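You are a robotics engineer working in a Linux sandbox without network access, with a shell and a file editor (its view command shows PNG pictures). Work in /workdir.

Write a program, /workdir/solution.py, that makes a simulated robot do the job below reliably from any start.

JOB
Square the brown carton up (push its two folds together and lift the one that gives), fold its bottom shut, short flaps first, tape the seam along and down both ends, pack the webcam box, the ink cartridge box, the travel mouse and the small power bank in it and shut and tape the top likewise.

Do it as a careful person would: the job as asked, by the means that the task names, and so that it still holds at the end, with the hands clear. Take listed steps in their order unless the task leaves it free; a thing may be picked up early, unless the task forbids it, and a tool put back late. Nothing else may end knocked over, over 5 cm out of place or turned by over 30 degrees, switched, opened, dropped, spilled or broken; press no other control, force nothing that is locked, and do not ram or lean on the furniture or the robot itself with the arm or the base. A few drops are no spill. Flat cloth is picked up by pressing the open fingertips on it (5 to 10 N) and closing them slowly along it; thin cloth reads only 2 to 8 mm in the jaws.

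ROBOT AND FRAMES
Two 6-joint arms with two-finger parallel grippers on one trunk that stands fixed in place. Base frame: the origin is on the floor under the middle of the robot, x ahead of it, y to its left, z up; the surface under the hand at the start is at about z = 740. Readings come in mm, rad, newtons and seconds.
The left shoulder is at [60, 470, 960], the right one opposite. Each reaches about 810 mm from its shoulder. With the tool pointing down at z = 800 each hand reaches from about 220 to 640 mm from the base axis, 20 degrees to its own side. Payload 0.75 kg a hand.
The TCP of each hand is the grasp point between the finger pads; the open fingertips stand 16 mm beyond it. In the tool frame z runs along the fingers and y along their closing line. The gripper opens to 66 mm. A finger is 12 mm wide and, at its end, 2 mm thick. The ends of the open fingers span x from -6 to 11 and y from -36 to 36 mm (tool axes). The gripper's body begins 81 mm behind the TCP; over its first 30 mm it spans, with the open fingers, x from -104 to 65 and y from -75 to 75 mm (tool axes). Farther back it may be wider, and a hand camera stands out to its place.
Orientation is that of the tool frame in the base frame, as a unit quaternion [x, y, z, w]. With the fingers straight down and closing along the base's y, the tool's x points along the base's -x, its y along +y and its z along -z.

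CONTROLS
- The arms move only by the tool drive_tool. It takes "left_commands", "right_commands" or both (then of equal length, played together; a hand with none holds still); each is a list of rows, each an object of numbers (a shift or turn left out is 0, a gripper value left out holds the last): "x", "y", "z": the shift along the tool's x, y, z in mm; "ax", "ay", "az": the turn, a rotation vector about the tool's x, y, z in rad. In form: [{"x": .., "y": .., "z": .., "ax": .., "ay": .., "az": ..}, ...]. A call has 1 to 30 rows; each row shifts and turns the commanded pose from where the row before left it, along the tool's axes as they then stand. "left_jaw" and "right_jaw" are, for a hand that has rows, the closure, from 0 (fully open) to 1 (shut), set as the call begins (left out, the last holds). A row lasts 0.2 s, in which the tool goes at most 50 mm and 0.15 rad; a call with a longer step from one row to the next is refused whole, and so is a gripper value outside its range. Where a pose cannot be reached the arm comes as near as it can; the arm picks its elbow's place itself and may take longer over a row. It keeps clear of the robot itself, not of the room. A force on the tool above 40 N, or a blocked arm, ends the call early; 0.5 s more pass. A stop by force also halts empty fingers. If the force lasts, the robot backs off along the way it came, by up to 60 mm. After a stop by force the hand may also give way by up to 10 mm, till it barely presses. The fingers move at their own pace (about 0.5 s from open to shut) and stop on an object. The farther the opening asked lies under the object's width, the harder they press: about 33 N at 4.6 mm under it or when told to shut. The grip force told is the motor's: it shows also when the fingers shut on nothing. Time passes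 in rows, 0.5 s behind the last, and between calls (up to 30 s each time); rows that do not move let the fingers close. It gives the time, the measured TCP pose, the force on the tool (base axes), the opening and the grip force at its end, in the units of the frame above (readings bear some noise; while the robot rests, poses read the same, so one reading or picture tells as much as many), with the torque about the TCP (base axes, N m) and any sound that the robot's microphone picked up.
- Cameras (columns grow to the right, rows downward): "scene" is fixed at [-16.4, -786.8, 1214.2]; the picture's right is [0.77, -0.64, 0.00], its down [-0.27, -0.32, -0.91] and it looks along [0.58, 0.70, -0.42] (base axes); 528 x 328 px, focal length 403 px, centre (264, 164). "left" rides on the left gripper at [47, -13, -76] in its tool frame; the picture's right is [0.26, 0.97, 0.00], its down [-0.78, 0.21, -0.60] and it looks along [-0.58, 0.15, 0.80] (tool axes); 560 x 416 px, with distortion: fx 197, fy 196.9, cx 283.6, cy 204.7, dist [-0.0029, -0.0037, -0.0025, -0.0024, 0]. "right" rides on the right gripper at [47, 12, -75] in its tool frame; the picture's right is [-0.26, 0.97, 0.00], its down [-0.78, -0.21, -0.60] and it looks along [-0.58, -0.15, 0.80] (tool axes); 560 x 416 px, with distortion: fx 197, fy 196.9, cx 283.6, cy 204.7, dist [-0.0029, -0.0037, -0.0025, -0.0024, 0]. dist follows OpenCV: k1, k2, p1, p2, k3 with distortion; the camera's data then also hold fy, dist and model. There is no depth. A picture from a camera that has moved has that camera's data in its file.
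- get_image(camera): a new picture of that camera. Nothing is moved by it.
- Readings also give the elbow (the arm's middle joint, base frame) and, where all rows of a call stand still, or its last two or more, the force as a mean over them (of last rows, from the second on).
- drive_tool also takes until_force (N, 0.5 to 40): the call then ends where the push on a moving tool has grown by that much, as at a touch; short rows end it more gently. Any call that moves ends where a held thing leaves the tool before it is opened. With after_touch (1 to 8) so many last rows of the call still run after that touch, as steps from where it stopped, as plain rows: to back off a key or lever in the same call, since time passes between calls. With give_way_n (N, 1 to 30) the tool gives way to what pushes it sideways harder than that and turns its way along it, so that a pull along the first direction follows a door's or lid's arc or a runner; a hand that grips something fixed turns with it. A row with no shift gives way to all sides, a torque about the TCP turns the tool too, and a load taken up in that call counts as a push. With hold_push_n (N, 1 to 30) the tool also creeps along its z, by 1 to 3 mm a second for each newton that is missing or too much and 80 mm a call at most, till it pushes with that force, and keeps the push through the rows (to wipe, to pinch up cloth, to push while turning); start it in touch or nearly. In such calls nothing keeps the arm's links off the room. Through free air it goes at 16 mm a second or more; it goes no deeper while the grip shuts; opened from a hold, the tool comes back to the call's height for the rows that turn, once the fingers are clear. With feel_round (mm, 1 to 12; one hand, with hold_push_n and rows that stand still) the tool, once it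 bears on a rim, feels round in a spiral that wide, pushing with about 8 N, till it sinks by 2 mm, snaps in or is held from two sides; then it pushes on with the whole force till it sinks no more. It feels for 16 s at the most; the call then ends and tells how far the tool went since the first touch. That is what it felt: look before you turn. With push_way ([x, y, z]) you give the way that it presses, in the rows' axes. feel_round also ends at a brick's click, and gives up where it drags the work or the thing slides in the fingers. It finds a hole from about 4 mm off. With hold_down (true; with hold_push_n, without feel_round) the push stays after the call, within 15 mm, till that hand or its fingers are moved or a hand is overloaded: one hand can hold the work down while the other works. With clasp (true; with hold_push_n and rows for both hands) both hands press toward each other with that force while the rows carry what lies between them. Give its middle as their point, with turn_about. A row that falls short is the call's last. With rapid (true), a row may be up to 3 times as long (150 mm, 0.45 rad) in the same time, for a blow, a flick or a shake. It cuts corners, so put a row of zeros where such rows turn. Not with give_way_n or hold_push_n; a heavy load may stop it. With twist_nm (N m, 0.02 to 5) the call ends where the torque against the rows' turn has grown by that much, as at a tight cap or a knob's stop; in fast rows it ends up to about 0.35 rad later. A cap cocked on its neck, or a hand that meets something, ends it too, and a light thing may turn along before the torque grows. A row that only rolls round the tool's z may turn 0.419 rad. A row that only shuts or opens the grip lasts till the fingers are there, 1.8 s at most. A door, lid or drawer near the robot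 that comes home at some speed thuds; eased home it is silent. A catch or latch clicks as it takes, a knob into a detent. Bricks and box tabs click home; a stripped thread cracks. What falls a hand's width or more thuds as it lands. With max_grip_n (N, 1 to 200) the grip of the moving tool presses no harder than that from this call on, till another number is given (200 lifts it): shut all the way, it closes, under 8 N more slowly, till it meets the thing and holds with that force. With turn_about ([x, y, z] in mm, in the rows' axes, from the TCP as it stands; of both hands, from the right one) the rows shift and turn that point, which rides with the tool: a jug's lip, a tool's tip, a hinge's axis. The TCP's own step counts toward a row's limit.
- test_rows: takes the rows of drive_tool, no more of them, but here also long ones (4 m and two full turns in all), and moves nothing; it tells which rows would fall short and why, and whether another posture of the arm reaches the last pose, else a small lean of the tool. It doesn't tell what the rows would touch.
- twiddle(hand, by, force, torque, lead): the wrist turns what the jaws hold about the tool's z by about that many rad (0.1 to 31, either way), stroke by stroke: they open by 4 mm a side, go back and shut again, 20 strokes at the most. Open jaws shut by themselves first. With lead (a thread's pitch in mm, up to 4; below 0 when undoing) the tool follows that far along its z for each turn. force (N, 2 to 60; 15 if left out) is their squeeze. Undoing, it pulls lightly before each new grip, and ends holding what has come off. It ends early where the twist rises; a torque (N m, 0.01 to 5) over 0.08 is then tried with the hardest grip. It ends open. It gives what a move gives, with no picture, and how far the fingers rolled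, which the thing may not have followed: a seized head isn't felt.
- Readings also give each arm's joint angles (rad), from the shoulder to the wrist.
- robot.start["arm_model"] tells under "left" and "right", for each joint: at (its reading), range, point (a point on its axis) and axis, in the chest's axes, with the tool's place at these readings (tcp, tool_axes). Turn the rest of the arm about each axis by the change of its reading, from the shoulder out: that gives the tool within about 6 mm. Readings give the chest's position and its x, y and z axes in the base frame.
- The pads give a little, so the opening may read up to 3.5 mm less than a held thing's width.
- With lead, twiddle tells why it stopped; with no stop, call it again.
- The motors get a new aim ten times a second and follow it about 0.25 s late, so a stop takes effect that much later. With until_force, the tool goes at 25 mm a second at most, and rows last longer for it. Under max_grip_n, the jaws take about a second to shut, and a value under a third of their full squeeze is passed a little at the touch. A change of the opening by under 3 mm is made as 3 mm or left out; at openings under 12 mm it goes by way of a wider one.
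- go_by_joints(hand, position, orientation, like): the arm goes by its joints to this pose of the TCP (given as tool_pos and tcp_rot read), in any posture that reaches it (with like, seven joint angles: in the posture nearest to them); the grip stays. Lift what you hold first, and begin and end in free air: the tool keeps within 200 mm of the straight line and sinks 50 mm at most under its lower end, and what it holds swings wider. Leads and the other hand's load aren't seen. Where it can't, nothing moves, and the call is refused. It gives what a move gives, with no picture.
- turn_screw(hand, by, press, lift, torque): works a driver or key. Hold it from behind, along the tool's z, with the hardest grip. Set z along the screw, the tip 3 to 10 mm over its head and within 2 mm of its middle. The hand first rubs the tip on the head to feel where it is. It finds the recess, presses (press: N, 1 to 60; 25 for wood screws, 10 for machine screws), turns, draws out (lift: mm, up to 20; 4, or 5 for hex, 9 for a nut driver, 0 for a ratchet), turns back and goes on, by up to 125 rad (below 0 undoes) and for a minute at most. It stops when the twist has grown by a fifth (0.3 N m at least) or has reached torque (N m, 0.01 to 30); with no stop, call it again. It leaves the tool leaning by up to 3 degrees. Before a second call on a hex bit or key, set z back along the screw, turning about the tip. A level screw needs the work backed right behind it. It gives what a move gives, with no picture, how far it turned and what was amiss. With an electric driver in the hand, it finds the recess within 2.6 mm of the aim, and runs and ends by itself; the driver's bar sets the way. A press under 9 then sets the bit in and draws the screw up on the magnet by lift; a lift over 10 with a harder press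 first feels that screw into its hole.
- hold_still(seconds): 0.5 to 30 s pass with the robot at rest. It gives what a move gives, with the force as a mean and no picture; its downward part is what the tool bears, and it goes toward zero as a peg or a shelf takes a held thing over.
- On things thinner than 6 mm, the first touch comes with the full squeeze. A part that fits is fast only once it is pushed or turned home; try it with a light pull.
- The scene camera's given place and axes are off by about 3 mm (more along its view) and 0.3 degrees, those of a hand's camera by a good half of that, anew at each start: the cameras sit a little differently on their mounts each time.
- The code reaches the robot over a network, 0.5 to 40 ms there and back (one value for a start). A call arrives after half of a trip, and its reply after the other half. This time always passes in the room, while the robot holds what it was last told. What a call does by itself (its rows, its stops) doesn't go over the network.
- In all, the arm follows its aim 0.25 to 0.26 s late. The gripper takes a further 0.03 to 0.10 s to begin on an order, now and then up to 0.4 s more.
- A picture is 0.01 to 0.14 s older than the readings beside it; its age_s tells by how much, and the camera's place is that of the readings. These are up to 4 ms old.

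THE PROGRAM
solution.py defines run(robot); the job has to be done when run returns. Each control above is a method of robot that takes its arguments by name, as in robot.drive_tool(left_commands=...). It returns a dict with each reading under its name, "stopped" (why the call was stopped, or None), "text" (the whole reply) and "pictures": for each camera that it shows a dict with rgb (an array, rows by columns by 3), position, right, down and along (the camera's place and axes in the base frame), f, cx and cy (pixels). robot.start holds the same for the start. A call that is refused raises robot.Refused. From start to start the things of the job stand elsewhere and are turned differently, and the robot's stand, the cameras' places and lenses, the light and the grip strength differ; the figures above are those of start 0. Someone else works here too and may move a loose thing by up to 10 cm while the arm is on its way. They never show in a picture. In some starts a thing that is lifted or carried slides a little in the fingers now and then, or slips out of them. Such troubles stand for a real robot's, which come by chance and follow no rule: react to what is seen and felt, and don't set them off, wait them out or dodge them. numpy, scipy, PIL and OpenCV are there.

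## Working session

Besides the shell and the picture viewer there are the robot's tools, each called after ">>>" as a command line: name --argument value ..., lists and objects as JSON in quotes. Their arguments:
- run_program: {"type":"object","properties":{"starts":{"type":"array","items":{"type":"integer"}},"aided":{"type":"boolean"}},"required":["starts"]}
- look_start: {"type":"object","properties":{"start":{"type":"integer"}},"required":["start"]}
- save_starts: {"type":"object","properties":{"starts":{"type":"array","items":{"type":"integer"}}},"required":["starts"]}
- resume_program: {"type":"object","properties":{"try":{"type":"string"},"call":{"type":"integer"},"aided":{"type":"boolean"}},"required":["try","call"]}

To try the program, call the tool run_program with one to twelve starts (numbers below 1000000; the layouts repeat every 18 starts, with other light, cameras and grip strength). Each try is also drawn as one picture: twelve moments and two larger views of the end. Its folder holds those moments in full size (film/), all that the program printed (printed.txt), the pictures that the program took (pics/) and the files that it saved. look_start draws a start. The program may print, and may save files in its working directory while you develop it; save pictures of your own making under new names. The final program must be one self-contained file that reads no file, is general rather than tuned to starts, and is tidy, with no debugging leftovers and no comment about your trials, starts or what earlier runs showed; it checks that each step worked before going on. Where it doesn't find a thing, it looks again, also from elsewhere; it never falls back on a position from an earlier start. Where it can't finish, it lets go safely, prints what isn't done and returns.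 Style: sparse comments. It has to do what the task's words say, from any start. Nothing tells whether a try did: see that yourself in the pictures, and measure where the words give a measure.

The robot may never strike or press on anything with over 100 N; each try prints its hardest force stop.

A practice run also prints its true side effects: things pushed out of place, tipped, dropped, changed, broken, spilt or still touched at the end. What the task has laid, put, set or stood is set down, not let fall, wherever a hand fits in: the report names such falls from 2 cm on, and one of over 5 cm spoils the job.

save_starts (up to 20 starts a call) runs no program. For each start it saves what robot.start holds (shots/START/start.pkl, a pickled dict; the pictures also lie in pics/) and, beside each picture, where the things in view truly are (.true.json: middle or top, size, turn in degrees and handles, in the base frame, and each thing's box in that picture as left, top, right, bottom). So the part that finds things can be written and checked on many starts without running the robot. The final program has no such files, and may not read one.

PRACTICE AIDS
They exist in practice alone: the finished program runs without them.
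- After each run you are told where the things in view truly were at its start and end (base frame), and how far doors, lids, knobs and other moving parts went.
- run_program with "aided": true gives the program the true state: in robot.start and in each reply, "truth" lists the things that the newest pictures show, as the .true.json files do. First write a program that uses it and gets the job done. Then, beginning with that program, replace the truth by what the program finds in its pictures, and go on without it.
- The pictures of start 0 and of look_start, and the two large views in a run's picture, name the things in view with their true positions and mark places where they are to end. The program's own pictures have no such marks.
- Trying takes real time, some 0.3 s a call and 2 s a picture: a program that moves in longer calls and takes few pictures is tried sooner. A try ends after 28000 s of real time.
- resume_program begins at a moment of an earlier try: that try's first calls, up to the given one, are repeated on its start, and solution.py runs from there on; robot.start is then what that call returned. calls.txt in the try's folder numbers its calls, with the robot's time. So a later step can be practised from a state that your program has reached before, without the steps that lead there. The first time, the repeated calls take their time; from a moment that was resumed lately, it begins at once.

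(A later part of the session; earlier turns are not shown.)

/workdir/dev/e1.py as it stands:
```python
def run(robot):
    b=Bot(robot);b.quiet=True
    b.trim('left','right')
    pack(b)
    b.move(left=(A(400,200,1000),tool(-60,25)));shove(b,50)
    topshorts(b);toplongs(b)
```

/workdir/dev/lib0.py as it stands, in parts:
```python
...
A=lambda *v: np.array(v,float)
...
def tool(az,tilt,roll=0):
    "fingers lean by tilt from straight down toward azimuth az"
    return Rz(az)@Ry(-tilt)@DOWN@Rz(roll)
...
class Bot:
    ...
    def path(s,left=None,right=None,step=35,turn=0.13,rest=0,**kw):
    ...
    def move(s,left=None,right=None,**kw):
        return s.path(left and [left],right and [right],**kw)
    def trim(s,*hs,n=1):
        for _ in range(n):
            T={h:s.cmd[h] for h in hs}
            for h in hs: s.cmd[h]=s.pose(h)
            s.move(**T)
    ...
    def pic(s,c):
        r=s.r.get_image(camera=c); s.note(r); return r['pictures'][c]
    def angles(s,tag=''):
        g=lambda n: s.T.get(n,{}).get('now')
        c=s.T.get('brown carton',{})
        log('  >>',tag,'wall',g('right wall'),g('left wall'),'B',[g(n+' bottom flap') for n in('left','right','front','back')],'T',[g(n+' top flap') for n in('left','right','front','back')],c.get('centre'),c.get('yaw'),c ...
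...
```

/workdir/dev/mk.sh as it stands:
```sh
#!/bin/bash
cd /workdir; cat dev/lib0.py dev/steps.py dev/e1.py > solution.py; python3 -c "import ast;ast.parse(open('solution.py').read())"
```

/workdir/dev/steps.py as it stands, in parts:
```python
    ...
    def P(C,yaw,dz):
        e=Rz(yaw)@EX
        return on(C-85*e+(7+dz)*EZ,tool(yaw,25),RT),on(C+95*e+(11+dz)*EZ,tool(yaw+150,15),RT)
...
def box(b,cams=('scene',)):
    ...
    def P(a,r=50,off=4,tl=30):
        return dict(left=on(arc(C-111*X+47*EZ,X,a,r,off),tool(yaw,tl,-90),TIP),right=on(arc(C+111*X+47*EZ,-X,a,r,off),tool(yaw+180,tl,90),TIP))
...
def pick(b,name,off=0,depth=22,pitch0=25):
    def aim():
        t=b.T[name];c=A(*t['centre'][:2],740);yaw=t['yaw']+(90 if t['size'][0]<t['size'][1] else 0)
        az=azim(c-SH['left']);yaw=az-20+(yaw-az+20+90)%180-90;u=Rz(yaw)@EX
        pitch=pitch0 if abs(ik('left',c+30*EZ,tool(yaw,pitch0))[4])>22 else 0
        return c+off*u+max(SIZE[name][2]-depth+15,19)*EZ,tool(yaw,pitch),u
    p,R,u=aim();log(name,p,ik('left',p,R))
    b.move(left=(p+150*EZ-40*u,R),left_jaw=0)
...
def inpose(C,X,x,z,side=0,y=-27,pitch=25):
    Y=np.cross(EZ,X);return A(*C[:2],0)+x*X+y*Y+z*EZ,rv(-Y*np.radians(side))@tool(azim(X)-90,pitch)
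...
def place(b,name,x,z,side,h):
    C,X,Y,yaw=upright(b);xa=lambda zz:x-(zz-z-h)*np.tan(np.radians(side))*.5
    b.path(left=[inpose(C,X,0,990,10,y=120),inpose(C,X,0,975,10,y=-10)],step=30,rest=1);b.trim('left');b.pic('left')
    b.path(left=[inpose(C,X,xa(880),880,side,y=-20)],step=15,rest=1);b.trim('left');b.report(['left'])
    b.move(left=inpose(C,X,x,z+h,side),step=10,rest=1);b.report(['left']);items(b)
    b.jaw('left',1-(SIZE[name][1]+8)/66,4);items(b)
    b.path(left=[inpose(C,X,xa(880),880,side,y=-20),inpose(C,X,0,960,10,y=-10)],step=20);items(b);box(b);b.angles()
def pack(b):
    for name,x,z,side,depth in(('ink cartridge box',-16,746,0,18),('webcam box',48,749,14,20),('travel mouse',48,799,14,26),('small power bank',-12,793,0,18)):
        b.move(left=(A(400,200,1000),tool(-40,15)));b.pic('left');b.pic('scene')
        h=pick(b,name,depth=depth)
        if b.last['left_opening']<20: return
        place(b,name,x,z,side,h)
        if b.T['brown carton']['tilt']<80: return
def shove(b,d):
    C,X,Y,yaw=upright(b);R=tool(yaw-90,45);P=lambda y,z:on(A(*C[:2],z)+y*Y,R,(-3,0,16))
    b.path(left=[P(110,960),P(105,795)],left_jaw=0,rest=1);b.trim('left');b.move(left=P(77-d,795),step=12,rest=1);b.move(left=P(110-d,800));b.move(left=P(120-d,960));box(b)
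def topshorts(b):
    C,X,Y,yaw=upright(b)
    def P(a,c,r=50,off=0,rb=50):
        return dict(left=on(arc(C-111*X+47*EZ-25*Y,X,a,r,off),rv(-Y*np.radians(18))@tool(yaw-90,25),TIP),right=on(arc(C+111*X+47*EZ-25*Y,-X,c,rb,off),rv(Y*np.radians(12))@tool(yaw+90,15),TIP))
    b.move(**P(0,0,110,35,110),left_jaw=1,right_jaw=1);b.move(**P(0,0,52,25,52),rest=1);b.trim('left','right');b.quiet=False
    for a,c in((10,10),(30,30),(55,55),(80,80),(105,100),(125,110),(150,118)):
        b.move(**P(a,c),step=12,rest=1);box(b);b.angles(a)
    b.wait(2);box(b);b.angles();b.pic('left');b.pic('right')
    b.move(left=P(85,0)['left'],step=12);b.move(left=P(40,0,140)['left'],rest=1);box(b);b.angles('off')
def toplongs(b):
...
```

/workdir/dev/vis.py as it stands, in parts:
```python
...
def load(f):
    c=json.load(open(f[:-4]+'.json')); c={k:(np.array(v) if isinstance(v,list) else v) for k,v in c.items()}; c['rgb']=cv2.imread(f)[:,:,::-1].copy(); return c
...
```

>>> resume_program --try "051_start17" --call 278 --aided true

```text
start 17: the program ran to its end; ended at 544 s after 140 calls; force stops 8, the hardest at 48 N; side effects: spares carton left top is still touched; picture: runs/052_start17/film.png
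truly, at the start (base frame, mm): brown carton middle [430.0, -156.0, 742.0], turned -78.0 degrees; webcam box middle [330.0, 61.0, 765.0], turned -174.0 degrees; brown carton inside top [386.0, -165.0, 818.0], turned -78.0 degrees; ink cartridge box middle [507.0, 255.0, 764.0], turned 125.0 degrees; travel mouse middle [452.0, 78.0, 756.0], turned -115.0 degrees; small power bank middle [588.0, 127.0, 751.0], turned 7.0 degrees; brown carton left wall middle [422.0, -122.0, 748.0], turned to 2.0 degrees (shut 90.0, open 0.0); brown carton left bottom flap middle [339.0, -139.0, 748.0], turned to 0.0 degrees (shut 90.0, open 0.0); brown carton back bottom flap middle [374.0, -321.0, 751.0], turned to 0.0 degrees (shut 90.0, open 0.0); brown carton front bottom flap middle [343.0, -175.0, 742.0], turned to 0.0 degrees (shut 90.0, open 0.0); brown carton back wall middle [461.0, -303.0, 751.0], turned to 178.0 degrees (shut 90.0, open 0.0); brown carton left top flap middle [505.0, -104.0, 748.0], turned to 0.0 degrees (shut 90.0, open 0.0); brown carton right bottom flap middle [385.0, -355.0, 744.0], turned to -0.0 degrees (shut 90.0, open 0.0); brown carton right wall middle [468.0, -337.0, 744.0], turned to 2.0 degrees (shut 90.0, open 0.0); brown carton front top flap middle [517.0, -138.0, 742.0], turned to 0.0 degrees (shut 90.0, open 0.0); brown carton back top flap middle [548.0, -284.0, 751.0], turned to 0.0 degrees (shut 90.0, open 0.0)
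truly, at the end (base frame, mm): brown carton middle [553.0, 28.0, 852.0], turned -92.0 degrees; webcam box middle [431.0, -23.0, 794.0], turned -97.0 degrees; brown carton inside top [480.0, 62.0, 814.0], turned -92.0 degrees; ink cartridge box middle [471.0, 25.0, 816.0], turned -6.0 degrees; travel mouse middle [426.0, 329.0, 756.0], turned -92.0 degrees; small power bank middle [404.0, 235.0, 751.0], turned -80.0 degrees; brown carton left top flap middle [472.0, 63.0, 983.0], turned to 9.2 degrees (shut 90.0, open 0.0); brown carton back top flap middle [391.0, -12.0, 917.0], turned to -3.6 degrees (shut 90.0, open 0.0); brown carton front top flap middle [512.0, -10.0, 898.0], turned to 71.9 degrees (shut 90.0, open 0.0); brown carton left wall middle [480.0, 122.0, 922.0], turned to 92.4 degrees (shut 90.0, open 0.0); brown carton right top flap middle [467.0, -104.0, 844.0], turned to -0.3 degrees (shut 90.0, open 0.0); brown carton left bottom flap middle [481.0, 122.0, 862.0], turned to 89.7 degrees (shut 90.0, open 0.0); brown carton back wall middle [400.0, 44.0, 849.0], turned to 87.6 degrees (shut 90.0, open 0.0); brown carton right wall middle [473.0, -50.0, 779.0], turned to 92.4 degrees (shut 90.0, open 0.0); brown carton front bottom flap middle [519.0, 63.0, 811.0], turned to 90.0 degrees (shut 90.0, open 0.0); brown carton back bottom flap middle [442.0, 73.0, 812.0], turned to 89.8 degrees (shut 90.0, open 0.0)
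truly, parts that move: brown carton left wall turns from 90 (shut) to 0 (open) degrees: 2 at the start, 2 to 92.5 on the way, 92.4 at the end; brown carton left bottom flap turns from 90 (shut) to 0 (open) degrees: 0 at the start, 0 to 89.9 on the way, 89.7 at the end; brown carton back bottom flap turns from 90 (shut) to 0 (open) degrees: 0 at the start, 0 to 90.2 on the way, 89.8 at the end; brown carton front bottom flap turns from 90 (shut) to 0 (open) degrees: 0 at the start, 0 to 90.2 on the way, 90 at the end; brown carton back wall turns from 90 (shut) to 0 (open) degrees: 178 at the start, 87.5 to 178 on the way, 87.6 at the end; brown carton left top flap turns from 90 (shut) to 0 (open) degrees: 0 at the start, 0 to 13.6 on the way, 9.2 at the end; brown carton right bottom flap turns from 90 (shut) to 0 (open) degrees: -0 at the start, -0 to 89.9 on the way, 89.7 at the end; brown carton right wall turns from 90 (shut) to 0 (open) degrees: 2 at the start, 2 to 92.5 on the way, 92.4 at the end
```

```bash
cd /workdir; head -60 runs/052_start17/log.txt | cut -c1-200
```

```text
ink cartridge box [507. 255. 785.] [ 20.1  33.  102.3  31.7  27.4 -61. ]
l t 415.0 cmd [507. 255. 785.] err [ 5.4 -3.7  4.6] [-0.4 -0.7 -0. ] F [-1.2, 1.0, 3.7] op 34.8 q [ 20  33 101  31  28 -61]
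   grip 20.8
  box [406.5  29.5 792.5] X [ 86.2 -50.7  -0. ] Z [  0.  -0. 100.] n 8 res 1.4
l t 424.6 cmd [382.6  20.4 880. ] err [ 0.1 -0.6 -1.6] [0.2 0.3 0.2] F [1.8, -1.0, 2.0] op 34.8 q [ 46  41  67  26  68 -83]
l t 427.2 cmd [379.   14.3 795.6] err [ 0.4 -0.3  1.2] [-0.1  0.5 -0.1] F [-2.9, 5.4, 6.0] op 34.8 q [ 47  48  70  29  59 -88]
  box [406.5  29.5 792.5] X [ 86.2 -50.7  -0. ] Z [  0.  -0. 100.] n 8 res 1.4
     [('ink ca', [-17.0, -21.0, 769.0], 90, 2)]
l t 429.3 cmd [379.   14.3 795.6] err [ 0.2 -0.6  1.3] [-0.2  0.6 -0.1] F [-0.2, 0.2, 0.0] op 43.7 q [ 47  48  70  29  59 -89]
   grip 0.0
  box [406.5  29.5 792.5] X [ 86.2 -50.7  -0. ] Z [  0.  -0. 100.] n 8 res 1.4
     [('ink ca', [-16.0, -21.0, 768.0], 90, 0)]
  box [406.5  29.5 792.5] X [ 86.2 -50.7  -0. ] Z [  0.  -0. 100.] n 8 res 1.4
     [('ink ca', [-17.0, -21.0, 768.0], 89, 0)]
  box [406.5  29.5 792.5] X [ 86.2 -50.7  -0. ] Z [  0.  -0. 100.] n 8 res 1.4
  >>  wall 90.4 90.4 B [89.9, 89.9, 90.2, 90.1] T [-0.0, -0.0, 1.2, -3.1] [446.0, 95.0, 792.0] -31.0 90
webcam box [324. 394. 785.] [ 16.1  11.7 137.1  -0.   31.2  16.1]
l t 442.8 cmd [324. 394. 785.] err [ 1.  -0.9  1.1] [-0.3  0.2 -0. ] F [3.5, -0.6, 6.3] op 51.0 q [ 16  12 137   1  32  15]
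   grip 20.5
  box [406.5  29.5 792.4] X [ 86.2 -50.7  -0.1] Z [  0.1  -0.  100. ] n 6 res 1.2
l t 454.1 cmd [428.6  -6.7 880. ] err [-3.1 -6.4  2.2] [-0.9 -0.6 -0.7] F [0.8, -4.6, 9.3] op 51.0 q [ 46  43  64  26  55 -90]
l t 456.7 cmd [434.1 -18.1 795.1] err [ 4.9 -4.3 16.8] [-1.6 -0.7 -0.2] F [-8.4, 6.8, 20.7] op 51.8 q [ 46  51  61  28  49 -94]
  box [419.   10.2 792.5] X [ 91.1 -41.1  -0. ] Z [  0.  -0. 100.] n 8 res 1.5
     [('webcam', [34.0, -22.0, 796.0], 94, 51), ('ink ca', [-19.0, -20.0, 768.0], 89, 0)]
l t 458.6 cmd [434.1 -18.1 795.1] err [ 4.5 -6.  18.3] [-2.1 -0.5  0.2] F [1.7, -2.0, 0.2] op 59.7 q [ 46  51  61  29  49 -94]
   !! ["left hand out of reach, approached as far as the arm can: row 1 (row 1: the arm can't take that pose from this posture; short by 0.0 mm and 0.052 rad)"]
   grip 0.0
  box [418.   11.  792.5] X [ 91.2 -41.1  -0. ] Z [  0.  -0. 100.] n 8 res 1.6
     [('webcam', [33.0, -48.0, 790.0], 179, 90), ('ink ca', [-17.0, -20.0, 768.0], 89, 0)]
  box [418.   41.2 792.5] X [ 88.7 -46.2  -0. ] Z [  0.  -0. 100.] n 8 res 1.5
     [('webcam', [39.0, -47.0, 790.0], 179, 90), ('ink ca', [-18.0, -20.0, 768.0], 89, 0)]
  box [418.   41.2 792.5] X [ 88.7 -46.2  -0. ] Z [  0.  -0. 100.] n 8 res 1.5
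  >>  wall 90.4 90.4 B [89.8, 89.8, 90.1, 90.0] T [-0.0, -0.0, 72.2, -3.0] [454.0, 109.0, 792.0] -27.0 90
travel mouse [447. 394. 762.] [ 11.1  29.7 110.   -0.   40.2  10.1]
l t 472.3 cmd [447. 394. 762.] err [4.4 1.  0.2] [-0.2 -0.3  0.4] F [-1.6, 0.8, 2.3] op 0.0 q [ 11  30 109   0  40  10]
   grip 15.6
  box [418.   41.2 792.5] X [ 88.7 -46.1   0. ] Z [ -0.  -0. 100.] n 7 res 1.5
  box [396.   -1.6 792.5] X [ 87.8 -47.8  -0. ] Z [ -0.   -0.1 100. ] n 7 res 1.4
  box [396.   -1.6 792.5] X [ 87.8 -47.8  -0. ] Z [ -0.   -0.1 100. ] n 7 res 1.4
l t 492.3 cmd [291.8  31.2 903.7] err [-6.6  4.4 -4.1] [ 0.8  0.8 -0.2] F [-10.1, 11.9, 2.4] op 0.0 q [ 57  17 104  25  35 -83]
r t 492.3 cmd [476.3 -75.2 904.6] err [10.8 -8.4  2.3] [-0.1 -0.9 -0.7] F [18.3, 9.1, 0.6] op 0.0 q [ 37  42  58  17  72 -27]
  box [394.9  -3.  792.5] X [ 87.5 -48.4   0. ] Z [ -0.1  -0.1 100. ] n 7 res 1.7
  >> 10 wall 90.4 90.4 B [89.8, 89.8, 90.1, 90.0] T [7.7, 5.3, None, -3.0] [433.0, 64.0, 792.0] -29.0 90
l t 493.5 cmd [306.2  23.4 897.8] err [-16.2  -0.    1.7] [ 0.5  1.1 -1.1] F [-16.8, 19.9, 10.8] op 0.0 q [ 57  19 101  25  36 -84]
r t 493.5 cmd [462.  -67.4 898.7] err [ 30.8 -27.9   8.5] [-0.3 -2.4 -2.9] F [21.6, 2.2, 2.1] op 0.0 q [ 36  40  61  16  69 -26]
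  box [400.  -14.3 792.5] X [ 87.8 -47.9  -0. ] Z [ -0.   -0.1 100. ] n 7 res 1.2
  >> 30 wall 90.4 90.4 B [89.8, 89.8, 90.1, 90.0] T [8.1, 5.5, None, -3.0] [437.0, 53.0, 792.0] -29.0 90
l t 494.8 cmd [320.2  15.8 883.2] err [-28.1  -4.4  10.4] [ 0.1  1.5 -2.2] F [0.5, -1.7, 0.2] op 0.0 q [ 57  22  98  27  37 -86]
r t 494.8 cmd [447.9 -59.7 884.1] err [ 56.4 -48.6  23.6] [ 0.1 -4.4 -5.4] F [-4.6, -4.1, -0.2] op 0.0 q [ 34  38  64  15  65 -26]
   !! ['stopped in row 3 (left hand): the force on the tool passed its limit at 40 N (the readings are from after the stop); the commanded pose is now the measured one']
  box [407.5 -25.8 792.5] X [ 88.3 -47.    0. ] Z [ -0.  -0. 100.] n 7 res 1.4
  >> 55 wall 91.3 91.3 B [89.8, 89.8, 90.1, 90.0] T [6.9, 3.1, None, -3.0] [445.0, 41.0, 792.0] -28.0 90
l t 496.8 cmd [327.5  11.9 863.2] err [-33.5  -5.7  24.4] [-0.5  1.4 -2.9] F [-0.2, 0.3, 0.3] op 0.0 q [ 57  23  98  29  36 -88]
r t 496.8 cmd [440.7 -55.8 864.1] err [ 67.2 -52.6  41.4] [ 0.9 -5.8 -6.3] F [2.0, 1.0, 0.1] op 0.0 q [ 34  38  65  15  63 -26]
   !! ['stopped in row 8 (left hand): the force on the tool passed its limit at 40 N (the readings are from after the stop); the commanded pose is now the measured one']
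  box [407.8 -27.  792.5] X [ 88.5 -46.5  -0. ] Z [  0.  -0. 100.] n 7 res 1.5
  >> 80 wall 91.5 91.5 B [89.8, 89.8, 90.1, 90.0] T [10.3, 2.6, None, -3.0] [445.0, 40.0, 792.0] -28.0 90
l t 499.0 cmd [326.6  12.3 841.6] err [-36.  -13.   36.2] [-1.3  1.  -3.8] F [-3.3, 3.7, -0.3] op 0.0 q [ 58  25  98  30  34 -90]
r t 499.0 cmd [440.7 -55.8 846.7] err [ 72.2 -53.9  55.7] [ 1.8 -6.9 -7. ] F [5.4, 3.5, -0.7] op 0.0 q [ 34  38  67  16  60 -26]
   !! ['stopped in row 8 (left hand): the force on the tool passed its limit at 40 N (the readings are from after the stop); the commanded pose is now the measured one']
```

View /workdir/runs/052_start17/film.png

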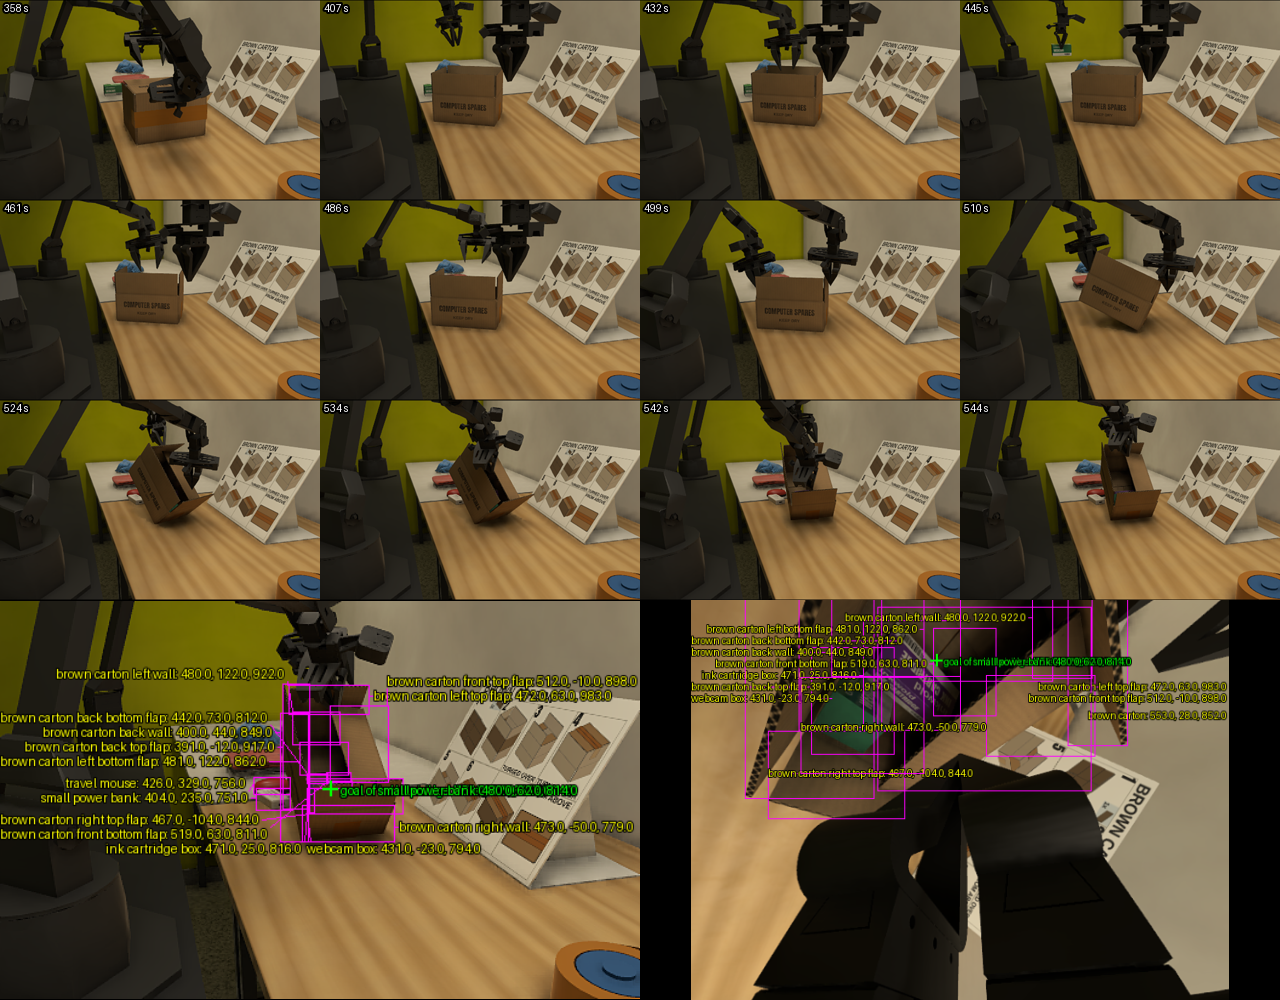

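```bash
cd /workdir; python3 - <<'E'
s=open('dev/steps.py').read()
s=s.replace("b.path(left=[inpose(C,X,0,990,10,y=120),inpose(C,X,0,975,10,y=-10)],step=30,rest=1)","b.path(left=[inpose(C,X,0,1030,10,y=160),inpose(C,X,0,1015,10,y=-10),inpose(C,X,0,975,10,y=-10)],step=30,rest=1)")
s=s.replace("        h=pick(b,name,depth=depth)\n        if b.last['left_opening']<20: return\n","        for _ in range(2):\n            h=pick(b,name,depth=depth)\n            if b.last['left_opening']>20: break\n            b.pic('left')\n")
s=s.replace("else 0\n        return c+off","else 10\n        return c+off")
s=s.replace("inpose(C,X,0,960,10,y=-10)],step=20)","inpose(C,X,0,975,10,y=-10)],step=20)")
s=s.replace("        if b.T['brown carton']['tilt']<80: return\n","        if b.T['brown carton']['tilt']<80 or b.T['front top flap']['now']>15: return\n    return True\n")
s=s.replace("        b.move(**P(a,c),step=12,rest=1);box(b);b.angles(a)\n","        b.move(**P(a,c),step=12,rest=1);box(b);b.angles(a)\n        if b.last['stopped']: return\n")
open('dev/steps.py','w').write(s)
open('dev/e1.py','w').write('''def run(robot):
    b=Bot(robot);b.quiet=True
    b.trim('left','right');b.move(right=(A(380,-380,1000),tool(20,0)))
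    if not pack(b): return
    b.move(left=(A(400,200,1000),tool(-60,25)));shove(b,50)
    topshorts(b);toplongs(b)
''')
E
bash dev/mk.sh
```

```text
(no output)
```

>>> resume_program --try "051_start17" --call 278 --aided true

```text
start 17: the program ran to its end; ended at 594 s after 199 calls; force stops 3, the hardest at 54 N; side effects: none; picture: runs/053_start17/film.png
truly, at the start (base frame, mm): brown carton middle [430.0, -156.0, 742.0], turned -78.0 degrees; webcam box middle [330.0, 61.0, 765.0], turned -174.0 degrees; brown carton inside top [386.0, -165.0, 818.0], turned -78.0 degrees; ink cartridge box middle [507.0, 255.0, 764.0], turned 125.0 degrees; travel mouse middle [452.0, 78.0, 756.0], turned -115.0 degrees; small power bank middle [588.0, 127.0, 751.0], turned 7.0 degrees; brown carton left wall middle [422.0, -122.0, 748.0], turned to 2.0 degrees (shut 90.0, open 0.0); brown carton left bottom flap middle [339.0, -139.0, 748.0], turned to 0.0 degrees (shut 90.0, open 0.0); brown carton back bottom flap middle [374.0, -321.0, 751.0], turned to 0.0 degrees (shut 90.0, open 0.0); brown carton front bottom flap middle [343.0, -175.0, 742.0], turned to 0.0 degrees (shut 90.0, open 0.0); brown carton back wall middle [461.0, -303.0, 751.0], turned to 178.0 degrees (shut 90.0, open 0.0); brown carton left top flap middle [505.0, -104.0, 748.0], turned to 0.0 degrees (shut 90.0, open 0.0); brown carton right bottom flap middle [385.0, -355.0, 744.0], turned to -0.0 degrees (shut 90.0, open 0.0); brown carton right wall middle [468.0, -337.0, 744.0], turned to 2.0 degrees (shut 90.0, open 0.0); brown carton front top flap middle [517.0, -138.0, 742.0], turned to 0.0 degrees (shut 90.0, open 0.0); brown carton back top flap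 middle [548.0, -284.0, 751.0], turned to 0.0 degrees (shut 90.0, open 0.0)
truly, at the end (base frame, mm): brown carton middle [381.0, 4.0, 792.0], turned 1.0 degrees; webcam box middle [436.0, -102.0, 772.0], turned 90.0 degrees; brown carton inside top [383.0, -73.0, 748.0], turned 1.0 degrees; ink cartridge box middle [364.0, -94.0, 767.0], turned 90.0 degrees; travel mouse middle [438.0, -101.0, 814.0], turned -179.0 degrees; small power bank middle [366.0, -99.0, 803.0], turned -89.0 degrees; brown carton front top flap middle [381.0, 3.0, 881.0], turned to 1.2 degrees (shut 90.0, open 0.0); brown carton back top flap middle [382.0, -149.0, 881.0], turned to 1.3 degrees (shut 90.0, open 0.0); brown carton right top flap middle [461.0, -72.0, 860.0], turned to 57.6 degrees (shut 90.0, open 0.0); brown carton back wall middle [382.0, -150.0, 792.0], turned to 89.4 degrees (shut 90.0, open 0.0); brown carton left top flap middle [307.0, -75.0, 849.0], turned to 75.5 degrees (shut 90.0, open 0.0); brown carton right wall middle [494.0, -72.0, 792.0], turned to 90.6 degrees (shut 90.0, open 0.0); brown carton right bottom flap middle [455.0, -72.0, 745.0], turned to 89.7 degrees (shut 90.0, open 0.0); brown carton back bottom flap middle [381.0, -112.0, 742.0], turned to 90.0 degrees (shut 90.0, open 0.0); brown carton left wall middle [270.0, -75.0, 792.0], turned to 90.6 degrees (shut 90.0, open 0.0); brown carton front bottom flap middle [382.0, -35.0, 742.0], turned to 90.0 degrees (shut 90.0, open 0.0)
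truly, parts that move: brown carton left wall turns from 90 (shut) to 0 (open) degrees: 2 at the start, 2 to 90.6 on the way, 90.6 at the end; brown carton left bottom flap turns from 90 (shut) to 0 (open) degrees: 0 at the start, 0 to 89.9 on the way, 89.8 at the end; brown carton back bottom flap turns from 90 (shut) to 0 (open) degrees: 0 at the start, 0 to 90.1 on the way, 90 at the end; brown carton front bottom flap turns from 90 (shut) to 0 (open) degrees: 0 at the start, 0 to 90.2 on the way, 90 at the end; brown carton back wall turns from 90 (shut) to 0 (open) degrees: 178 at the start, 89.4 to 178 on the way, 89.4 at the end; brown carton left top flap turns from 90 (shut) to 0 (open) degrees: 0 at the start, 0 to 132.1 on the way, 75.5 at the end; brown carton right bottom flap turns from 90 (shut) to 0 (open) degrees: -0 at the start, -0 to 89.9 on the way, 89.7 at the end; brown carton right wall turns from 90 (shut) to 0 (open) degrees: 2 at the start, 2 to 90.6 on the way, 90.6 at the end
```

```bash
cd /workdir; grep -v '^  box' runs/053_start17/log.txt | cut -c1-200
```

```text
ink cartridge box [507. 255. 785.] [ 20.1  33.  102.3  31.7  27.4 -61. ]
l t 415.9 cmd [507. 255. 785.] err [ 3.3 -4.8  4.9] [-0.5 -0.4 -0.5] F [-3.1, 0.9, 3.7] op 34.8 q [ 20  33 101  32  28 -61]
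   grip 20.9
l t 426.2 cmd [382.6  20.4 880. ] err [-0.2 -1.4 -0.8] [-0.2 -0.2 -0.3] F [-0.1, -0.1, 2.4] op 34.8 q [ 46  40  67  26  68 -84]
l t 428.8 cmd [379.   14.4 795.9] err [ 0.2 -0.9  1. ] [ 0.  -0.2 -0. ] F [2.0, -0.9, 5.1] op 34.8 q [ 47  48  70  28  58 -88]
     [('ink ca', [-16.0, -21.0, 769.0], 89, 2)]
l t 430.9 cmd [379.   14.4 795.9] err [ 0.1 -1.2  0.9] [-0.1 -0.2 -0. ] F [2.0, -2.0, -0.1] op 44.8 q [ 47  48  70  28  58 -88]
   grip 0.0
     [('ink ca', [-16.0, -21.0, 768.0], 89, 0)]
     [('ink ca', [-19.0, -21.0, 768.0], 89, 0)]
  >>  wall 90.4 90.4 B [89.9, 89.9, 90.2, 90.1] T [-0.0, -0.0, 1.2, -3.1] [446.0, 95.0, 792.0] -31.0 90
webcam box [324. 394. 785.] [ 18.3   8.4 144.  -10.   18.3  27.6]
l t 444.4 cmd [324. 394. 785.] err [2.5 1.  1.8] [ 0.  -0.3 -0.1] F [-1.9, 1.1, 3.4] op 51.0 q [ 18   8 144 -10  18  27]
   grip 20.3
l t 456.4 cmd [428.7  -6.8 880. ] err [ 1.  -0.  -4.1] [-0.1  0.2  0. ] F [-2.7, 3.5, -1.9] op 51.0 q [ 45  43  64  25  56 -89]
l t 458.9 cmd [434.2 -18.1 795.8] err [ 4.6 -3.7 14.1] [-1.2 -0.8  0.2] F [-9.8, 10.9, 9.7] op 51.0 q [ 46  51  62  28  49 -93]
     [('webcam', [53.0, -28.0, 786.0], 88, 19), ('ink ca', [-18.0, -21.0, 768.0], 90, 0)]
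l t 461.4 cmd [434.2 -18.1 795.8] err [ 4.6 -3.9 14. ] [-1.3 -0.8  0.4] F [2.5, -3.1, 0.4] op 59.9 q [ 46  51  62  28  49 -93]
   grip 0.0
     [('webcam', [55.0, -30.0, 772.0], 89, 0), ('ink ca', [-18.0, -21.0, 768.0], 90, 0)]
     [('webcam', [54.0, -30.0, 772.0], 89, 0), ('ink ca', [-18.0, -21.0, 768.0], 90, 0)]
  >>  wall 90.4 90.4 B [89.9, 89.9, 90.2, 90.1] T [-0.0, -0.0, 1.1, -3.1] [450.0, 89.0, 792.0] -31.0 90
travel mouse [447. 394. 762.] [ 12.1  26.2 118.3  -4.4  25.8  14.9]
l t 475.3 cmd [447. 394. 762.] err [6.9 0.3 2.8] [-0.3 -0.8 -0.1] F [1.7, -1.3, 2.0] op 0.0 q [ 12  26 117  -4  26  14]
   grip 16.5
travel mouse [426. 329. 762.] [ 22.9  26.1 118.4  -8.   26.3  27.8]
l t 484.6 cmd [426. 329. 762.] err [6.7 0.4 3. ] [ 0.  -0.9  0.3] F [-2.2, 0.5, 3.6] op 54.3 q [ 23  26 118  -9  26  28]
   grip 20.5
l t 496.5 cmd [434.9 -15.3 880. ] err [ 0.7 -0.1 -0.3] [-0.2  0.2 -0. ] F [-10.8, 10.8, -1.3] op 53.5 q [ 46  45  59  25  58 -88]
l t 498.4 cmd [437.3 -24.9 824. ] err [ 3.2 -4.1 10.9] [-0.9 -0.5 -0.2] F [-10.4, 11.0, 7.8] op 53.5 q [ 46  51  57  26  54 -90]
     [('webcam', [54.0, -30.0, 772.0], 89, 0), ('ink ca', [-18.0, -21.0, 768.0], 90, 0), ('travel', [56.0, -27.0, 819.0], 0, 15)]
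l t 500.9 cmd [437.3 -24.9 824. ] err [ 3.4 -4.3 11.5] [-1.1 -0.4 -0.2] F [-1.9, 2.2, -0.3] op 63.5 q [ 46  51  57  26  54 -90]
   grip 0.0
     [('webcam', [54.0, -30.0, 772.0], 89, 0), ('ink ca', [-18.0, -21.0, 768.0], 90, 0), ('travel', [55.0, -29.0, 814.0], 0, 0)]
     [('webcam', [54.0, -30.0, 772.0], 89, 0), ('ink ca', [-18.0, -21.0, 768.0], 90, 0), ('travel', [55.0, -29.0, 814.0], 0, 0)]
  >>  wall 90.4 90.4 B [89.8, 89.8, 90.2, 90.1] T [-0.0, -0.0, 1.1, -3.0] [450.0, 89.0, 792.0] -31.0 90
small power bank [403. 235. 760.] [ 24.8  29.2 117.8  50.   26.9 -99.2]
l t 515.1 cmd [403. 235. 760.] err [ 2.2 -2.5  1.1] [-0.  -0.5 -0.4] F [-4.5, 2.0, 2.8] op 43.5 q [ 25  29 117  50  27 -99]
   grip 20.5
l t 525.0 cmd [389.5  12.  880. ] err [-0.4  0.3 -2.7] [ 0.1  0.4 -0.2] F [-2.1, 2.3, 0.3] op 43.5 q [ 46  43  63  26  70 -83]
l t 527.2 cmd [385.9   5.9 814.1] err [1.8 0.5 0.7] [ 0.1  0.2 -0.1] F [-2.0, 3.0, 3.0] op 43.5 q [ 47  48  65  27  63 -86]
     [('webcam', [54.0, -30.0, 772.0], 89, 0), ('ink ca', [-18.0, -21.0, 768.0], 90, 1), ('travel', [55.0, -29.0, 814.0], 0, 0), ('small ', [-11.0, -24.0, 803.0], 90, 1)]
l t 529.9 cmd [385.9   5.9 814.1] err [2.2 0.2 0.6] [-0.1  0.1 -0.1] F [3.6, -3.4, -0.2] op 51.6 q [ 47  48  65  27  62 -86]
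   grip 0.0
     [('webcam', [54.0, -30.0, 772.0], 89, 0), ('ink ca', [-18.0, -21.0, 768.0], 89, 0), ('travel', [55.0, -29.0, 814.0], 0, 0), ('small ', [-12.0, -25.0, 803.0], 90, 0)]
     [('webcam', [54.0, -30.0, 772.0], 89, 0), ('ink ca', [-18.0, -21.0, 768.0], 89, 0), ('travel', [55.0, -29.0, 814.0], 0, 0), ('small ', [-15.0, -24.0, 803.0], 89, 0)]
  >>  wall 90.4 90.4 B [89.8, 89.8, 90.1, 90.0] T [-0.0, -0.0, 1.1, -3.0] [450.0, 89.0, 792.0] -31.0 90
l t 549.8 cmd [283.8  21.2 903.7] err [-4.7  3.5 -4.4] [0.7 0.7 0.1] F [-7.5, 8.5, 2.6] op 0.0 q [ 58  18 102  26  36 -86]
r t 549.8 cmd [462.1 -95.1 904.6] err [  7.5  -7.2 -13.6] [-0.6  0.5 -0.4] F [15.5, 7.3, -1.2] op 0.0 q [ 36  37  69  18  66 -26]
  >> 10 wall 90.4 90.4 B [89.8, 89.8, 90.1, 90.0] T [8.7, 11.6, 1.1, -3.0] [428.0, 47.0, 792.0] -32.0 90
l t 551.0 cmd [297.7  12.7 897.8] err [-9.5  3.2 -4.5] [ 0.9  1.1 -0.5] F [-10.4, 11.8, 3.8] op 0.0 q [ 57  21  99  26  37 -87]
r t 551.0 cmd [448.3 -86.5 898.7] err [ 16.5 -14.2  -8.8] [-0.4 -0.2 -1.5] F [16.5, 5.2, 0.9] op 0.0 q [ 37  36  71  17  63 -25]
  >> 30 wall 90.4 90.4 B [89.8, 89.8, 90.1, 90.0] T [27.4, 16.2, 1.1, -3.0] [428.0, 46.0, 792.0] -32.0 90
l t 552.2 cmd [311.2   4.3 883.2] err [-9.6  3.1 -3.8] [ 0.9  1.1 -0.4] F [-9.6, 11.5, 4.9] op 0.0 q [ 56  25  96  27  37 -88]
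r t 552.2 cmd [434.7 -78.2 884.1] err [ 26.1 -20.4   0.5] [ 0.1 -1.5 -2.3] F [14.5, 0.3, 5.4] op 0.0 q [ 37  35  74  17  60 -25]
  >> 55 wall 90.4 90.4 B [89.8, 89.8, 90.1, 90.0] T [59.6, 27.7, 1.1, -3.0] [428.0, 46.0, 792.0] -32.0 90
l t 553.4 cmd [318.3  -0.1 863.2] err [-7.6  0.2 -0.9] [ 0.3  0.7 -0.4] F [-7.5, 6.3, 5.7] op 0.0 q [ 56  28  95  29  35 -91]
r t 553.4 cmd [427.6 -73.8 864.1] err [ 23.1 -17.7   7.4] [ 0.2 -2.  -1.9] F [6.7, -3.9, 9.0] op 0.0 q [ 39  35  77  17  57 -25]
  >> 80 wall 90.4 90.4 B [89.8, 89.8, 90.1, 90.0] T [88.6, 66.1, 1.1, -3.0] [428.0, 46.0, 792.0] -32.0 90
l t 554.6 cmd [317.5   0.4 841.6] err [-2.3 -3.9  5.1] [-0.6 -0.  -0.2] F [-0.5, -1.3, 7.6] op 0.0 q [ 56  30  95  31  32 -94]
r t 554.6 cmd [427.6 -73.8 846.7] err [ 19.  -12.4  10.9] [ 0.6 -1.6 -1.7] F [5.9, -2.6, 12.9] op 0.0 q [ 39  36  78  18  55 -25]
  >> 105 wall 90.4 90.4 B [89.8, 89.8, 90.1, 90.0] T [106.8, 96.8, 1.1, -3.0] [428.0, 46.0, 792.0] -32.0 90
l t 555.8 cmd [311.2   4.3 825.8] err [ 1.9 -3.4  5.5] [-0.8 -0.3  0.3] F [2.1, -3.7, 6.2] op 0.0 q [ 56  31  97  34  29 -97]
r t 555.8 cmd [429.5 -75.  838.3] err [ 17.3 -10.2  18.9] [ 0.9 -1.9 -1.5] F [-1.8, -9.5, 20.3] op 0.0 q [ 39  36  78  19  54 -26]
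  >> 125 wall 90.4 90.4 B [89.8, 89.7, 90.1, 90.0] T [124.3, 97.0, 1.1, -3.0] [428.0, 47.0, 792.0] -32.0 90
l t 557.0 cmd [297.7  12.7 811.2] err [14.1 -6.6 13.7] [-2.1 -1.1  1.4] F [8.7, -10.8, 10.5] op 0.0 q [  56   30  100   38   25 -100]
r t 557.0 cmd [432.  -76.5 831.9] err [15.2 -7.  25.5] [ 1.4 -1.9 -1.2] F [-9.6, -15.6, 25.3] op 0.0 q [ 39  36  78  19  54 -26]
  >> 150 wall 90.4 90.4 B [89.8, 89.7, 90.1, 90.0] T [132.1, 97.1, 1.1, -3.0] [427.0, 49.0, 792.0] -32.0 90
  >>  wall 90.4 90.4 B [89.8, 89.7, 90.1, 90.1] T [132.1, 97.2, 1.1, -3.0] [427.0, 49.0, 792.0] -32.0 90
l t 561.2 cmd [318.8  -0.4 858.9] err [ -3.1   5.6 -15.6] [ 1.2  1.  -0. ] F [-0.1, -1.2, -4.6] op 0.0 q [ 55  30  95  30  34 -92]
l t 562.8 cmd [353.  -21.5 961.7] err [ -4.2   1.6 -14.2] [ 1.3  1.1 -0.3] F [-4.5, 4.5, -3.9] op 0.0 q [ 54  29  75  21  54 -81]
  >> off wall 90.4 90.4 B [None, 89.7, 90.0, None] T [76.0, 97.2, 1.1, -3.0] [426.0, 54.0, 792.0] -31.0 90
l t 566.8 cmd [405.9 111.8 965.3] err [ -0.3  -0.5 -12.5] [ 0.6  0.9 -0.6] F [9.9, -7.2, -1.4] op 0.0 q [34 19 91 38 58 10]
l t 567.8 cmd [401.8 104.9 907.3] err [2.9 3.  1.4] [-0.2  0.1  0.5] F [0.8, 0.1, 3.9] op 0.0 q [34 23 96 42 50  4]
l t 568.5 cmd [401.8 104.9 907.3] err [-0.6 -0.6 -1. ] [-0.   0.   0.1] F [0.4, 0.5, 2.4] op 0.0 q [35 23 96 42 50  4]
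l t 570.1 cmd [380.   69.  907.3] err [11.1 16.8 -6.5] [0.7 0.4 1.5] F [-5.9, 13.6, 2.6] op 0.0 q [38 23 96 41 47  9]
  >> 20 wall 90.5 90.5 B [None, 89.7, 90.0, None] T [76.0, 97.2, 9.6, -3.0] [426.0, 54.0, 792.0] -31.0 90
l t 571.5 cmd [367.1  47.6 905.3] err [16.3 20.1 -6.9] [1.  0.2 1.8] F [-5.0, 16.3, 3.7] op 0.0 q [41 25 95 40 46 12]
  >> 45 wall 90.5 90.5 B [None, 89.7, 90.0, 90.0] T [76.0, 97.3, 13.5, -3.0] [410.0, 49.0, 792.0] -24.0 90
l t 572.7 cmd [359.3  34.8 895.3] err [18.5 20.3 -5.1] [ 1.  -0.2  1.9] F [-4.4, 16.9, 5.2] op 0.0 q [43 26 94 40 44 13]
  >> 60 wall 90.5 90.5 B [None, 89.7, 90.0, 90.0] T [76.1, 97.3, 13.6, -3.0] [397.0, 42.0, 792.0] -17.0 90
l t 574.1 cmd [360.3  36.5 870.3] err [20.  15.3  1.2] [ 0.3 -0.5  2.2] F [3.9, 8.2, 10.1] op 0.0 q [43 28 95 43 41  9]
  >> 58 wall 90.5 90.5 B [None, 89.7, 90.0, None] T [76.0, 97.4, 6.6, -3.0] [390.0, 37.0, 792.0] -14.0 90
l t 575.5 cmd [364.5  43.4 837.3] err [14.4  8.3  0.9] [-0.3 -0.3  1.9] F [4.0, 4.5, 5.7] op 0.0 q [43 32 96 48 38  3]
  >> 50 wall 90.6 90.6 B [None, 89.7, 90.0, 90.0] T [76.0, 97.4, 1.1, -2.8] [388.0, 35.0, 792.0] -12.0 90
r t 579.9 cmd [ 378.6 -132.9  907.3] err [ 1.7 10.7 20.5] [ 2.5 -2.1  0.5] F [-2.7, -1.6, 19.9] op 0.0 q [ 45   8 116  19  18  65]
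r t 580.6 cmd [ 378.6 -132.9  907.3] err [ 2.1 10.3 20. ] [ 2.5 -2.4  0.7] F [-9.3, -6.2, 29.9] op 0.0 q [ 45   8 116  19  18  64]
  >> free wall 90.6 90.6 B [None, 89.7, 90.0, 90.0] T [76.0, 57.7, 1.1, 6.0] [377.0, 29.0, 792.0] -10.0 90
r t 581.6 cmd [400.3 -97.  907.3] err [-16.8 -21.9  16.3] [ 2.  -1.6  0.8] F [6.5, 6.9, -2.8] op 0.0 q [ 45   9 115  19  19  65]
   !! ['stopped in row 3 (right hand): the force on the tool passed its limit at 40 N (the readings are from after the stop); the commanded pose is now the measured one']
  >> 20 wall 90.6 90.6 B [None, 89.7, 90.0, 90.0] T [76.0, 57.7, 1.1, 0.2] [377.0, 29.0, 792.0] -10.0 90
r t 583.4 cmd [413.3 -75.6 905.3] err [-2.  -5.9  3.4] [ 0.1 -0.6 -0.2] F [-6.0, -7.9, 0.1] op 0.0 q [ 46  18 103  10  22  74]
  >> 45 wall 90.6 90.6 B [None, 89.7, 90.0, 90.0] T [76.0, 57.7, 1.1, 0.1] [377.0, 29.0, 792.0] -10.0 90
r t 584.6 cmd [421.1 -62.8 895.3] err [-1.2 -5.6  4.2] [ 0.  -0.6 -0.2] F [-6.3, -8.6, 0.9] op 0.0 q [ 47  21 100  10  23  75]
  >> 60 wall 90.6 90.6 B [None, 89.7, 90.0, 90.0] T [76.0, 57.7, 1.1, 0.1] [377.0, 29.0, 792.0] -10.0 90
r t 586.0 cmd [420.  -64.5 870.3] err [ 3.8  2.2 22. ] [ 1.6 -1.6 -0.3] F [-2.6, -2.6, 18.2] op 0.0 q [ 47  23 100  12  19  73]
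  >> 58 wall 90.6 90.6 B [None, 89.7, 90.0, 90.0] T [76.0, 58.1, 1.1, 6.1] [377.0, 29.0, 792.0] -10.0 90
r t 587.4 cmd [415.9 -71.3 840.3] err [11.8 11.1 57.3] [ 4.6 -3.5 -0.6] F [-3.1, -1.9, 1.7] op 0.0 q [ 47  23 102  17  15  68]
   !! ['stopped in row 4 (right hand): the force on the tool passed its limit at 54 N (the readings are from after the stop); the commanded pose is now the measured one']
  >> 50 wall 90.6 90.6 B [None, 89.7, 90.0, 90.0] T [76.0, 57.8, 1.1, 5.9] [378.0, 31.0, 792.0] -9.0 90
l t 589.1 cmd [334.9  37.2 945.3] err [  0.2   3.6 -17.5] [ 1.6  0.9 -0. ] F [2.3, -2.0, -5.3] op 0.0 q [47 20 95 37 47 20]
l t 591.6 cmd [320.   38.8 927. ] err [22.7 18.6  4.5] [ 0.5 -0.2  3.6] F [1.1, 11.6, 7.3] op 63.5 q [ 66  18  98 -38  47  72]
  >> off wall 90.6 90.6 B [None, 89.7, 90.0, 90.0] T [75.5, 57.5, 3.9, 6.0] [368.0, 26.0, 799.0] 0.0 93
l t 593.0 cmd [308.1 -33.2 838.7] err [45.2 76.  85. ] [ 1.2 -1.   5.7] F [4.3, -8.4, 1.2] op 65.6 q [ 66  23  93 -39  49  74]
   !! ['stopped in row 4 (left hand): the force on the tool passed its limit at 42 N (the readings are from after the stop); the commanded pose is now the measured one']
  >> both wall 90.6 90.6 B [None, 89.7, 90.0, 90.0] T [75.5, 57.6, 3.0, 5.9] [381.0, 3.0, 792.0] 1.0 90
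r t 594.0 cmd [410.7 -93.1 925.3] err [ 21.5 -19.1  -3.8] [-1.8 -0.9 -1.3] F [7.7, 6.4, -2.9] op 0.0 q [ 42  16 103  10  26  71]
  >> left wall 90.6 90.6 B [None, 89.7, 90.0, 90.0] T [75.5, 57.6, 1.2, 1.3] [381.0, 4.0, 792.0] 1.0 90
```

```bash
cd /workdir; ls runs/032_start17 runs/053_start17 | head -30; awk '$2>529 && $2<552' runs/053_start17/calls.txt; grep -v '^  box' runs/032_start17/log.txt | cut -c1-180 | tail -30
```

```text
runs/032_start17:
calls.txt
film
film.png
log.txt
pics
printed.txt
rec.txt
solution.py

runs/053_start17:
calls.txt
film
film.png
log.txt
pics
printed.txt
rec.txt
solution.py
401 529.9 s drive_tool
402 529.9 s get_image
403 530.0 s get_image
404 530.0 s get_image
405 532.4 s drive_tool
406 532.4 s get_image
407 532.5 s get_image
408 532.5 s get_image
409 532.6 s get_image
410 534.9 s drive_tool
411 535.0 s get_image
412 538.7 s drive_tool
413 539.6 s drive_tool
414 541.7 s drive_tool
415 542.5 s drive_tool
416 544.0 s drive_tool
417 544.1 s get_image
418 544.1 s get_image
419 546.5 s drive_tool
420 547.6 s drive_tool
421 548.5 s drive_tool
422 549.8 s drive_tool
423 549.8 s get_image
424 551.0 s drive_tool
425 551.0 s get_image
  >> again in wall 87.3 87.3 B [125.6, 128.5, -1.2, -1.4] T [0.0, -0.0, None, 0.2] [279.0, -13.0, 866.0] -91.0 90
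l t 145.4 cmd [363.3  70.5 887.6] err [ -1.2 -11.3  16.2] [-1.8 -0.8 -0.4] F [4.9, -7.6, 1.9] op 0.0 q [48 24 90 18 51 37]
r t 145.4 cmd [ 360.3 -105.   887.5] err [ 0.1 11.3 14.1] [ 1.9 -0.9  0.1] F [1.4, 5.7, 4.1] op 0.0 q [45 19 98 19 48 35]
  >> out wall 87.4 87.4 B [68.5, 72.3, -1.2, -1.4] T [0.0, -0.0, None, 1.3] [280.0, -13.0, 866.0] -91.0 90
  >> 4s wall 87.4 87.4 B [68.5, 72.3, -1.2, -1.4] T [0.0, -0.0, None, 1.3] [280.0, -13.0, 866.0] -91.0 90
  >> long in wall 87.3 87.3 B [125.1, 126.9, -1.2, -1.4] T [0.0, -0.0, None, 0.5] [278.0, -13.0, 866.0] -91.0 90
l t 155.1 cmd [363.3  70.5 887.6] err [ -1.5 -10.   17.8] [-1.8 -0.9 -0.5] F [3.3, -7.1, 4.5] op 0.0 q [48 24 90 18 51 37]
r t 155.1 cmd [ 360.3 -105.   887.5] err [ 0.2 11.9 15.3] [ 1.9 -1.1  0.3] F [-0.2, 5.1, 5.9] op 0.0 q [46 19 98 19 48 35]
  >> held wall 87.3 87.3 B [127.2, 130.6, -1.2, -1.4] T [0.0, -0.0, None, 0.5] [277.0, -13.0, 866.0] -91.0 90
  >> out wall 87.4 87.4 B [76.6, 76.3, -1.2, -1.4] T [0.0, -0.0, None, 1.3] [279.0, -13.0, 866.0] -91.0 90
  >> 4s wall 87.4 87.4 B [76.6, 76.3, -1.2, -1.4] T [0.0, -0.0, None, 1.3] [279.0, -13.0, 866.0] -91.0 90
  >> deep in wall 87.2 87.2 B [148.1, 148.2, -1.2, -1.4] T [0.0, -0.0, None, 0.9] [278.0, -13.0, 866.0] -91.0 90
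l t 180.9 cmd [363.5  82.2 881.2] err [-1.2 -8.6 17.8] [-2.  -1.  -0.7] F [-5.3, 5.4, 0.9] op 0.0 q [51 28 81  4 65 48]
r t 180.9 cmd [ 360.1 -116.7  881.1] err [ 0.4 10.2 13.2] [ 2.3 -1.4  0.2] F [-0.6, 1.4, 3.3] op 0.0 q [49 23 90  4 60 48]
  >> out wall 87.4 87.4 B [82.0, 81.9, -1.2, -1.4] T [0.0, -0.0, None, 0.8] [279.0, -13.0, 866.0] -91.0 90
  >> 4s wall 87.4 87.4 B [82.0, 81.9, -1.2, -1.4] T [0.0, -0.0, None, 0.8] [279.0, -13.0, 866.0] -91.0 90
  >> deeper in wall 86.9 86.9 B [154.0, 153.7, -1.2, -1.4] T [-0.0, -0.0, None, 0.4] [269.0, -15.0, 866.0] -91.0 90
l t 191.9 cmd [363.9 102.4 880.3] err [-10.9 -27.1  19. ] [-4.2 -1.  -1.6] F [1.9, -14.6, 1.2] op 0.0 q [53 28 81  2 67 49]
r t 191.9 cmd [ 359.7 -136.9  880.2] err [-9.2 26.2 11. ] [ 3.8 -1.   1.2] F [0.2, 12.4, -0.4] op 0.0 q [50 24 90  2 63 49]
  >> out wall 87.4 87.4 B [87.4, 87.3, -1.2, -1.4] T [-0.0, -0.0, None, 1.8] [273.0, -16.0, 866.0] -91.0 90
  >> 4s wall 87.4 87.4 B [87.4, 87.3, -1.2, -1.4] T [-0.0, -0.0, None, 1.8] [273.0, -16.0, 866.0] -91.0 90
```

```bash
cd /workdir; sed -n '/^def run/,$p' runs/032_start17/solution.py; grep -n -A3 'brown carton left top flap' runs/053_start17/pics/$(ls runs/053_start17/pics | grep true | tail -1) | head -20; python3 -c "
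import json,glob
f=sorted(glob.glob('runs/053_start17/pics/*true.json'))[-1]
for t in json.load(open(f))['things']:
    if 'top flap' in t['name'] or 'inside' in t['name']: print(t)"
```

```text
def run(robot):
    b=Bot(robot);b.quiet=True
    C,R=box(b);X=R[:,0];yaw=azim(X)
    def P(a,r=50,off=0,tl=20):
        return dict(left=on(arc(C-111*X+47*EZ,X,a,r,off),tool(yaw,tl,-90),TIP),right=on(arc(C+111*X+47*EZ,-X,a,r,off),tool(yaw+180,tl,90),TIP))
    def cyc(angs,hold,tag):
        K=[P(a,50,0,tl) for a,tl in angs]
        b.path(left=[k['left'] for k in K],right=[k['right'] for k in K],step=12,rest=1);look(b);b.angles(tag+' in');b.report(('left','right'))
        if hold: b.wait(hold);look(b);b.angles('held')
        K=[P(a,50,0,tl) for a,tl in angs[::-1]]+[P(45,70,0,25)]
        b.path(left=[k['left'] for k in K],right=[k['right'] for k in K],step=15,rest=1);look(b);b.angles('out');b.wait(4);look(b);b.angles('4s')
    b.move(**P(45,70,0,25))
    A1=[(85,22),(115,20),(145,20)]
    cyc(A1,0,'again');cyc(A1,15,'long')
    cyc([(85,22),(115,15),(145,10),(165,5)],0,'deep')
    cyc([(85,22),(115,15),(145,10),(165,5),(190,0)],0,'deeper')grep: runs/053_start17/pics/: Is a directory
Traceback (most recent call last):
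  File "<string>", line 3, in <module>
    f=sorted(glob.glob('runs/053_start17/pics/*true.json'))[-1]
      ~~~~~~~~~~~~~~~~~~~~~~~~~~~~~~~~~~~~~~~~~~~~~~~~~~~~~^^^^
IndexError: list index out of range
```

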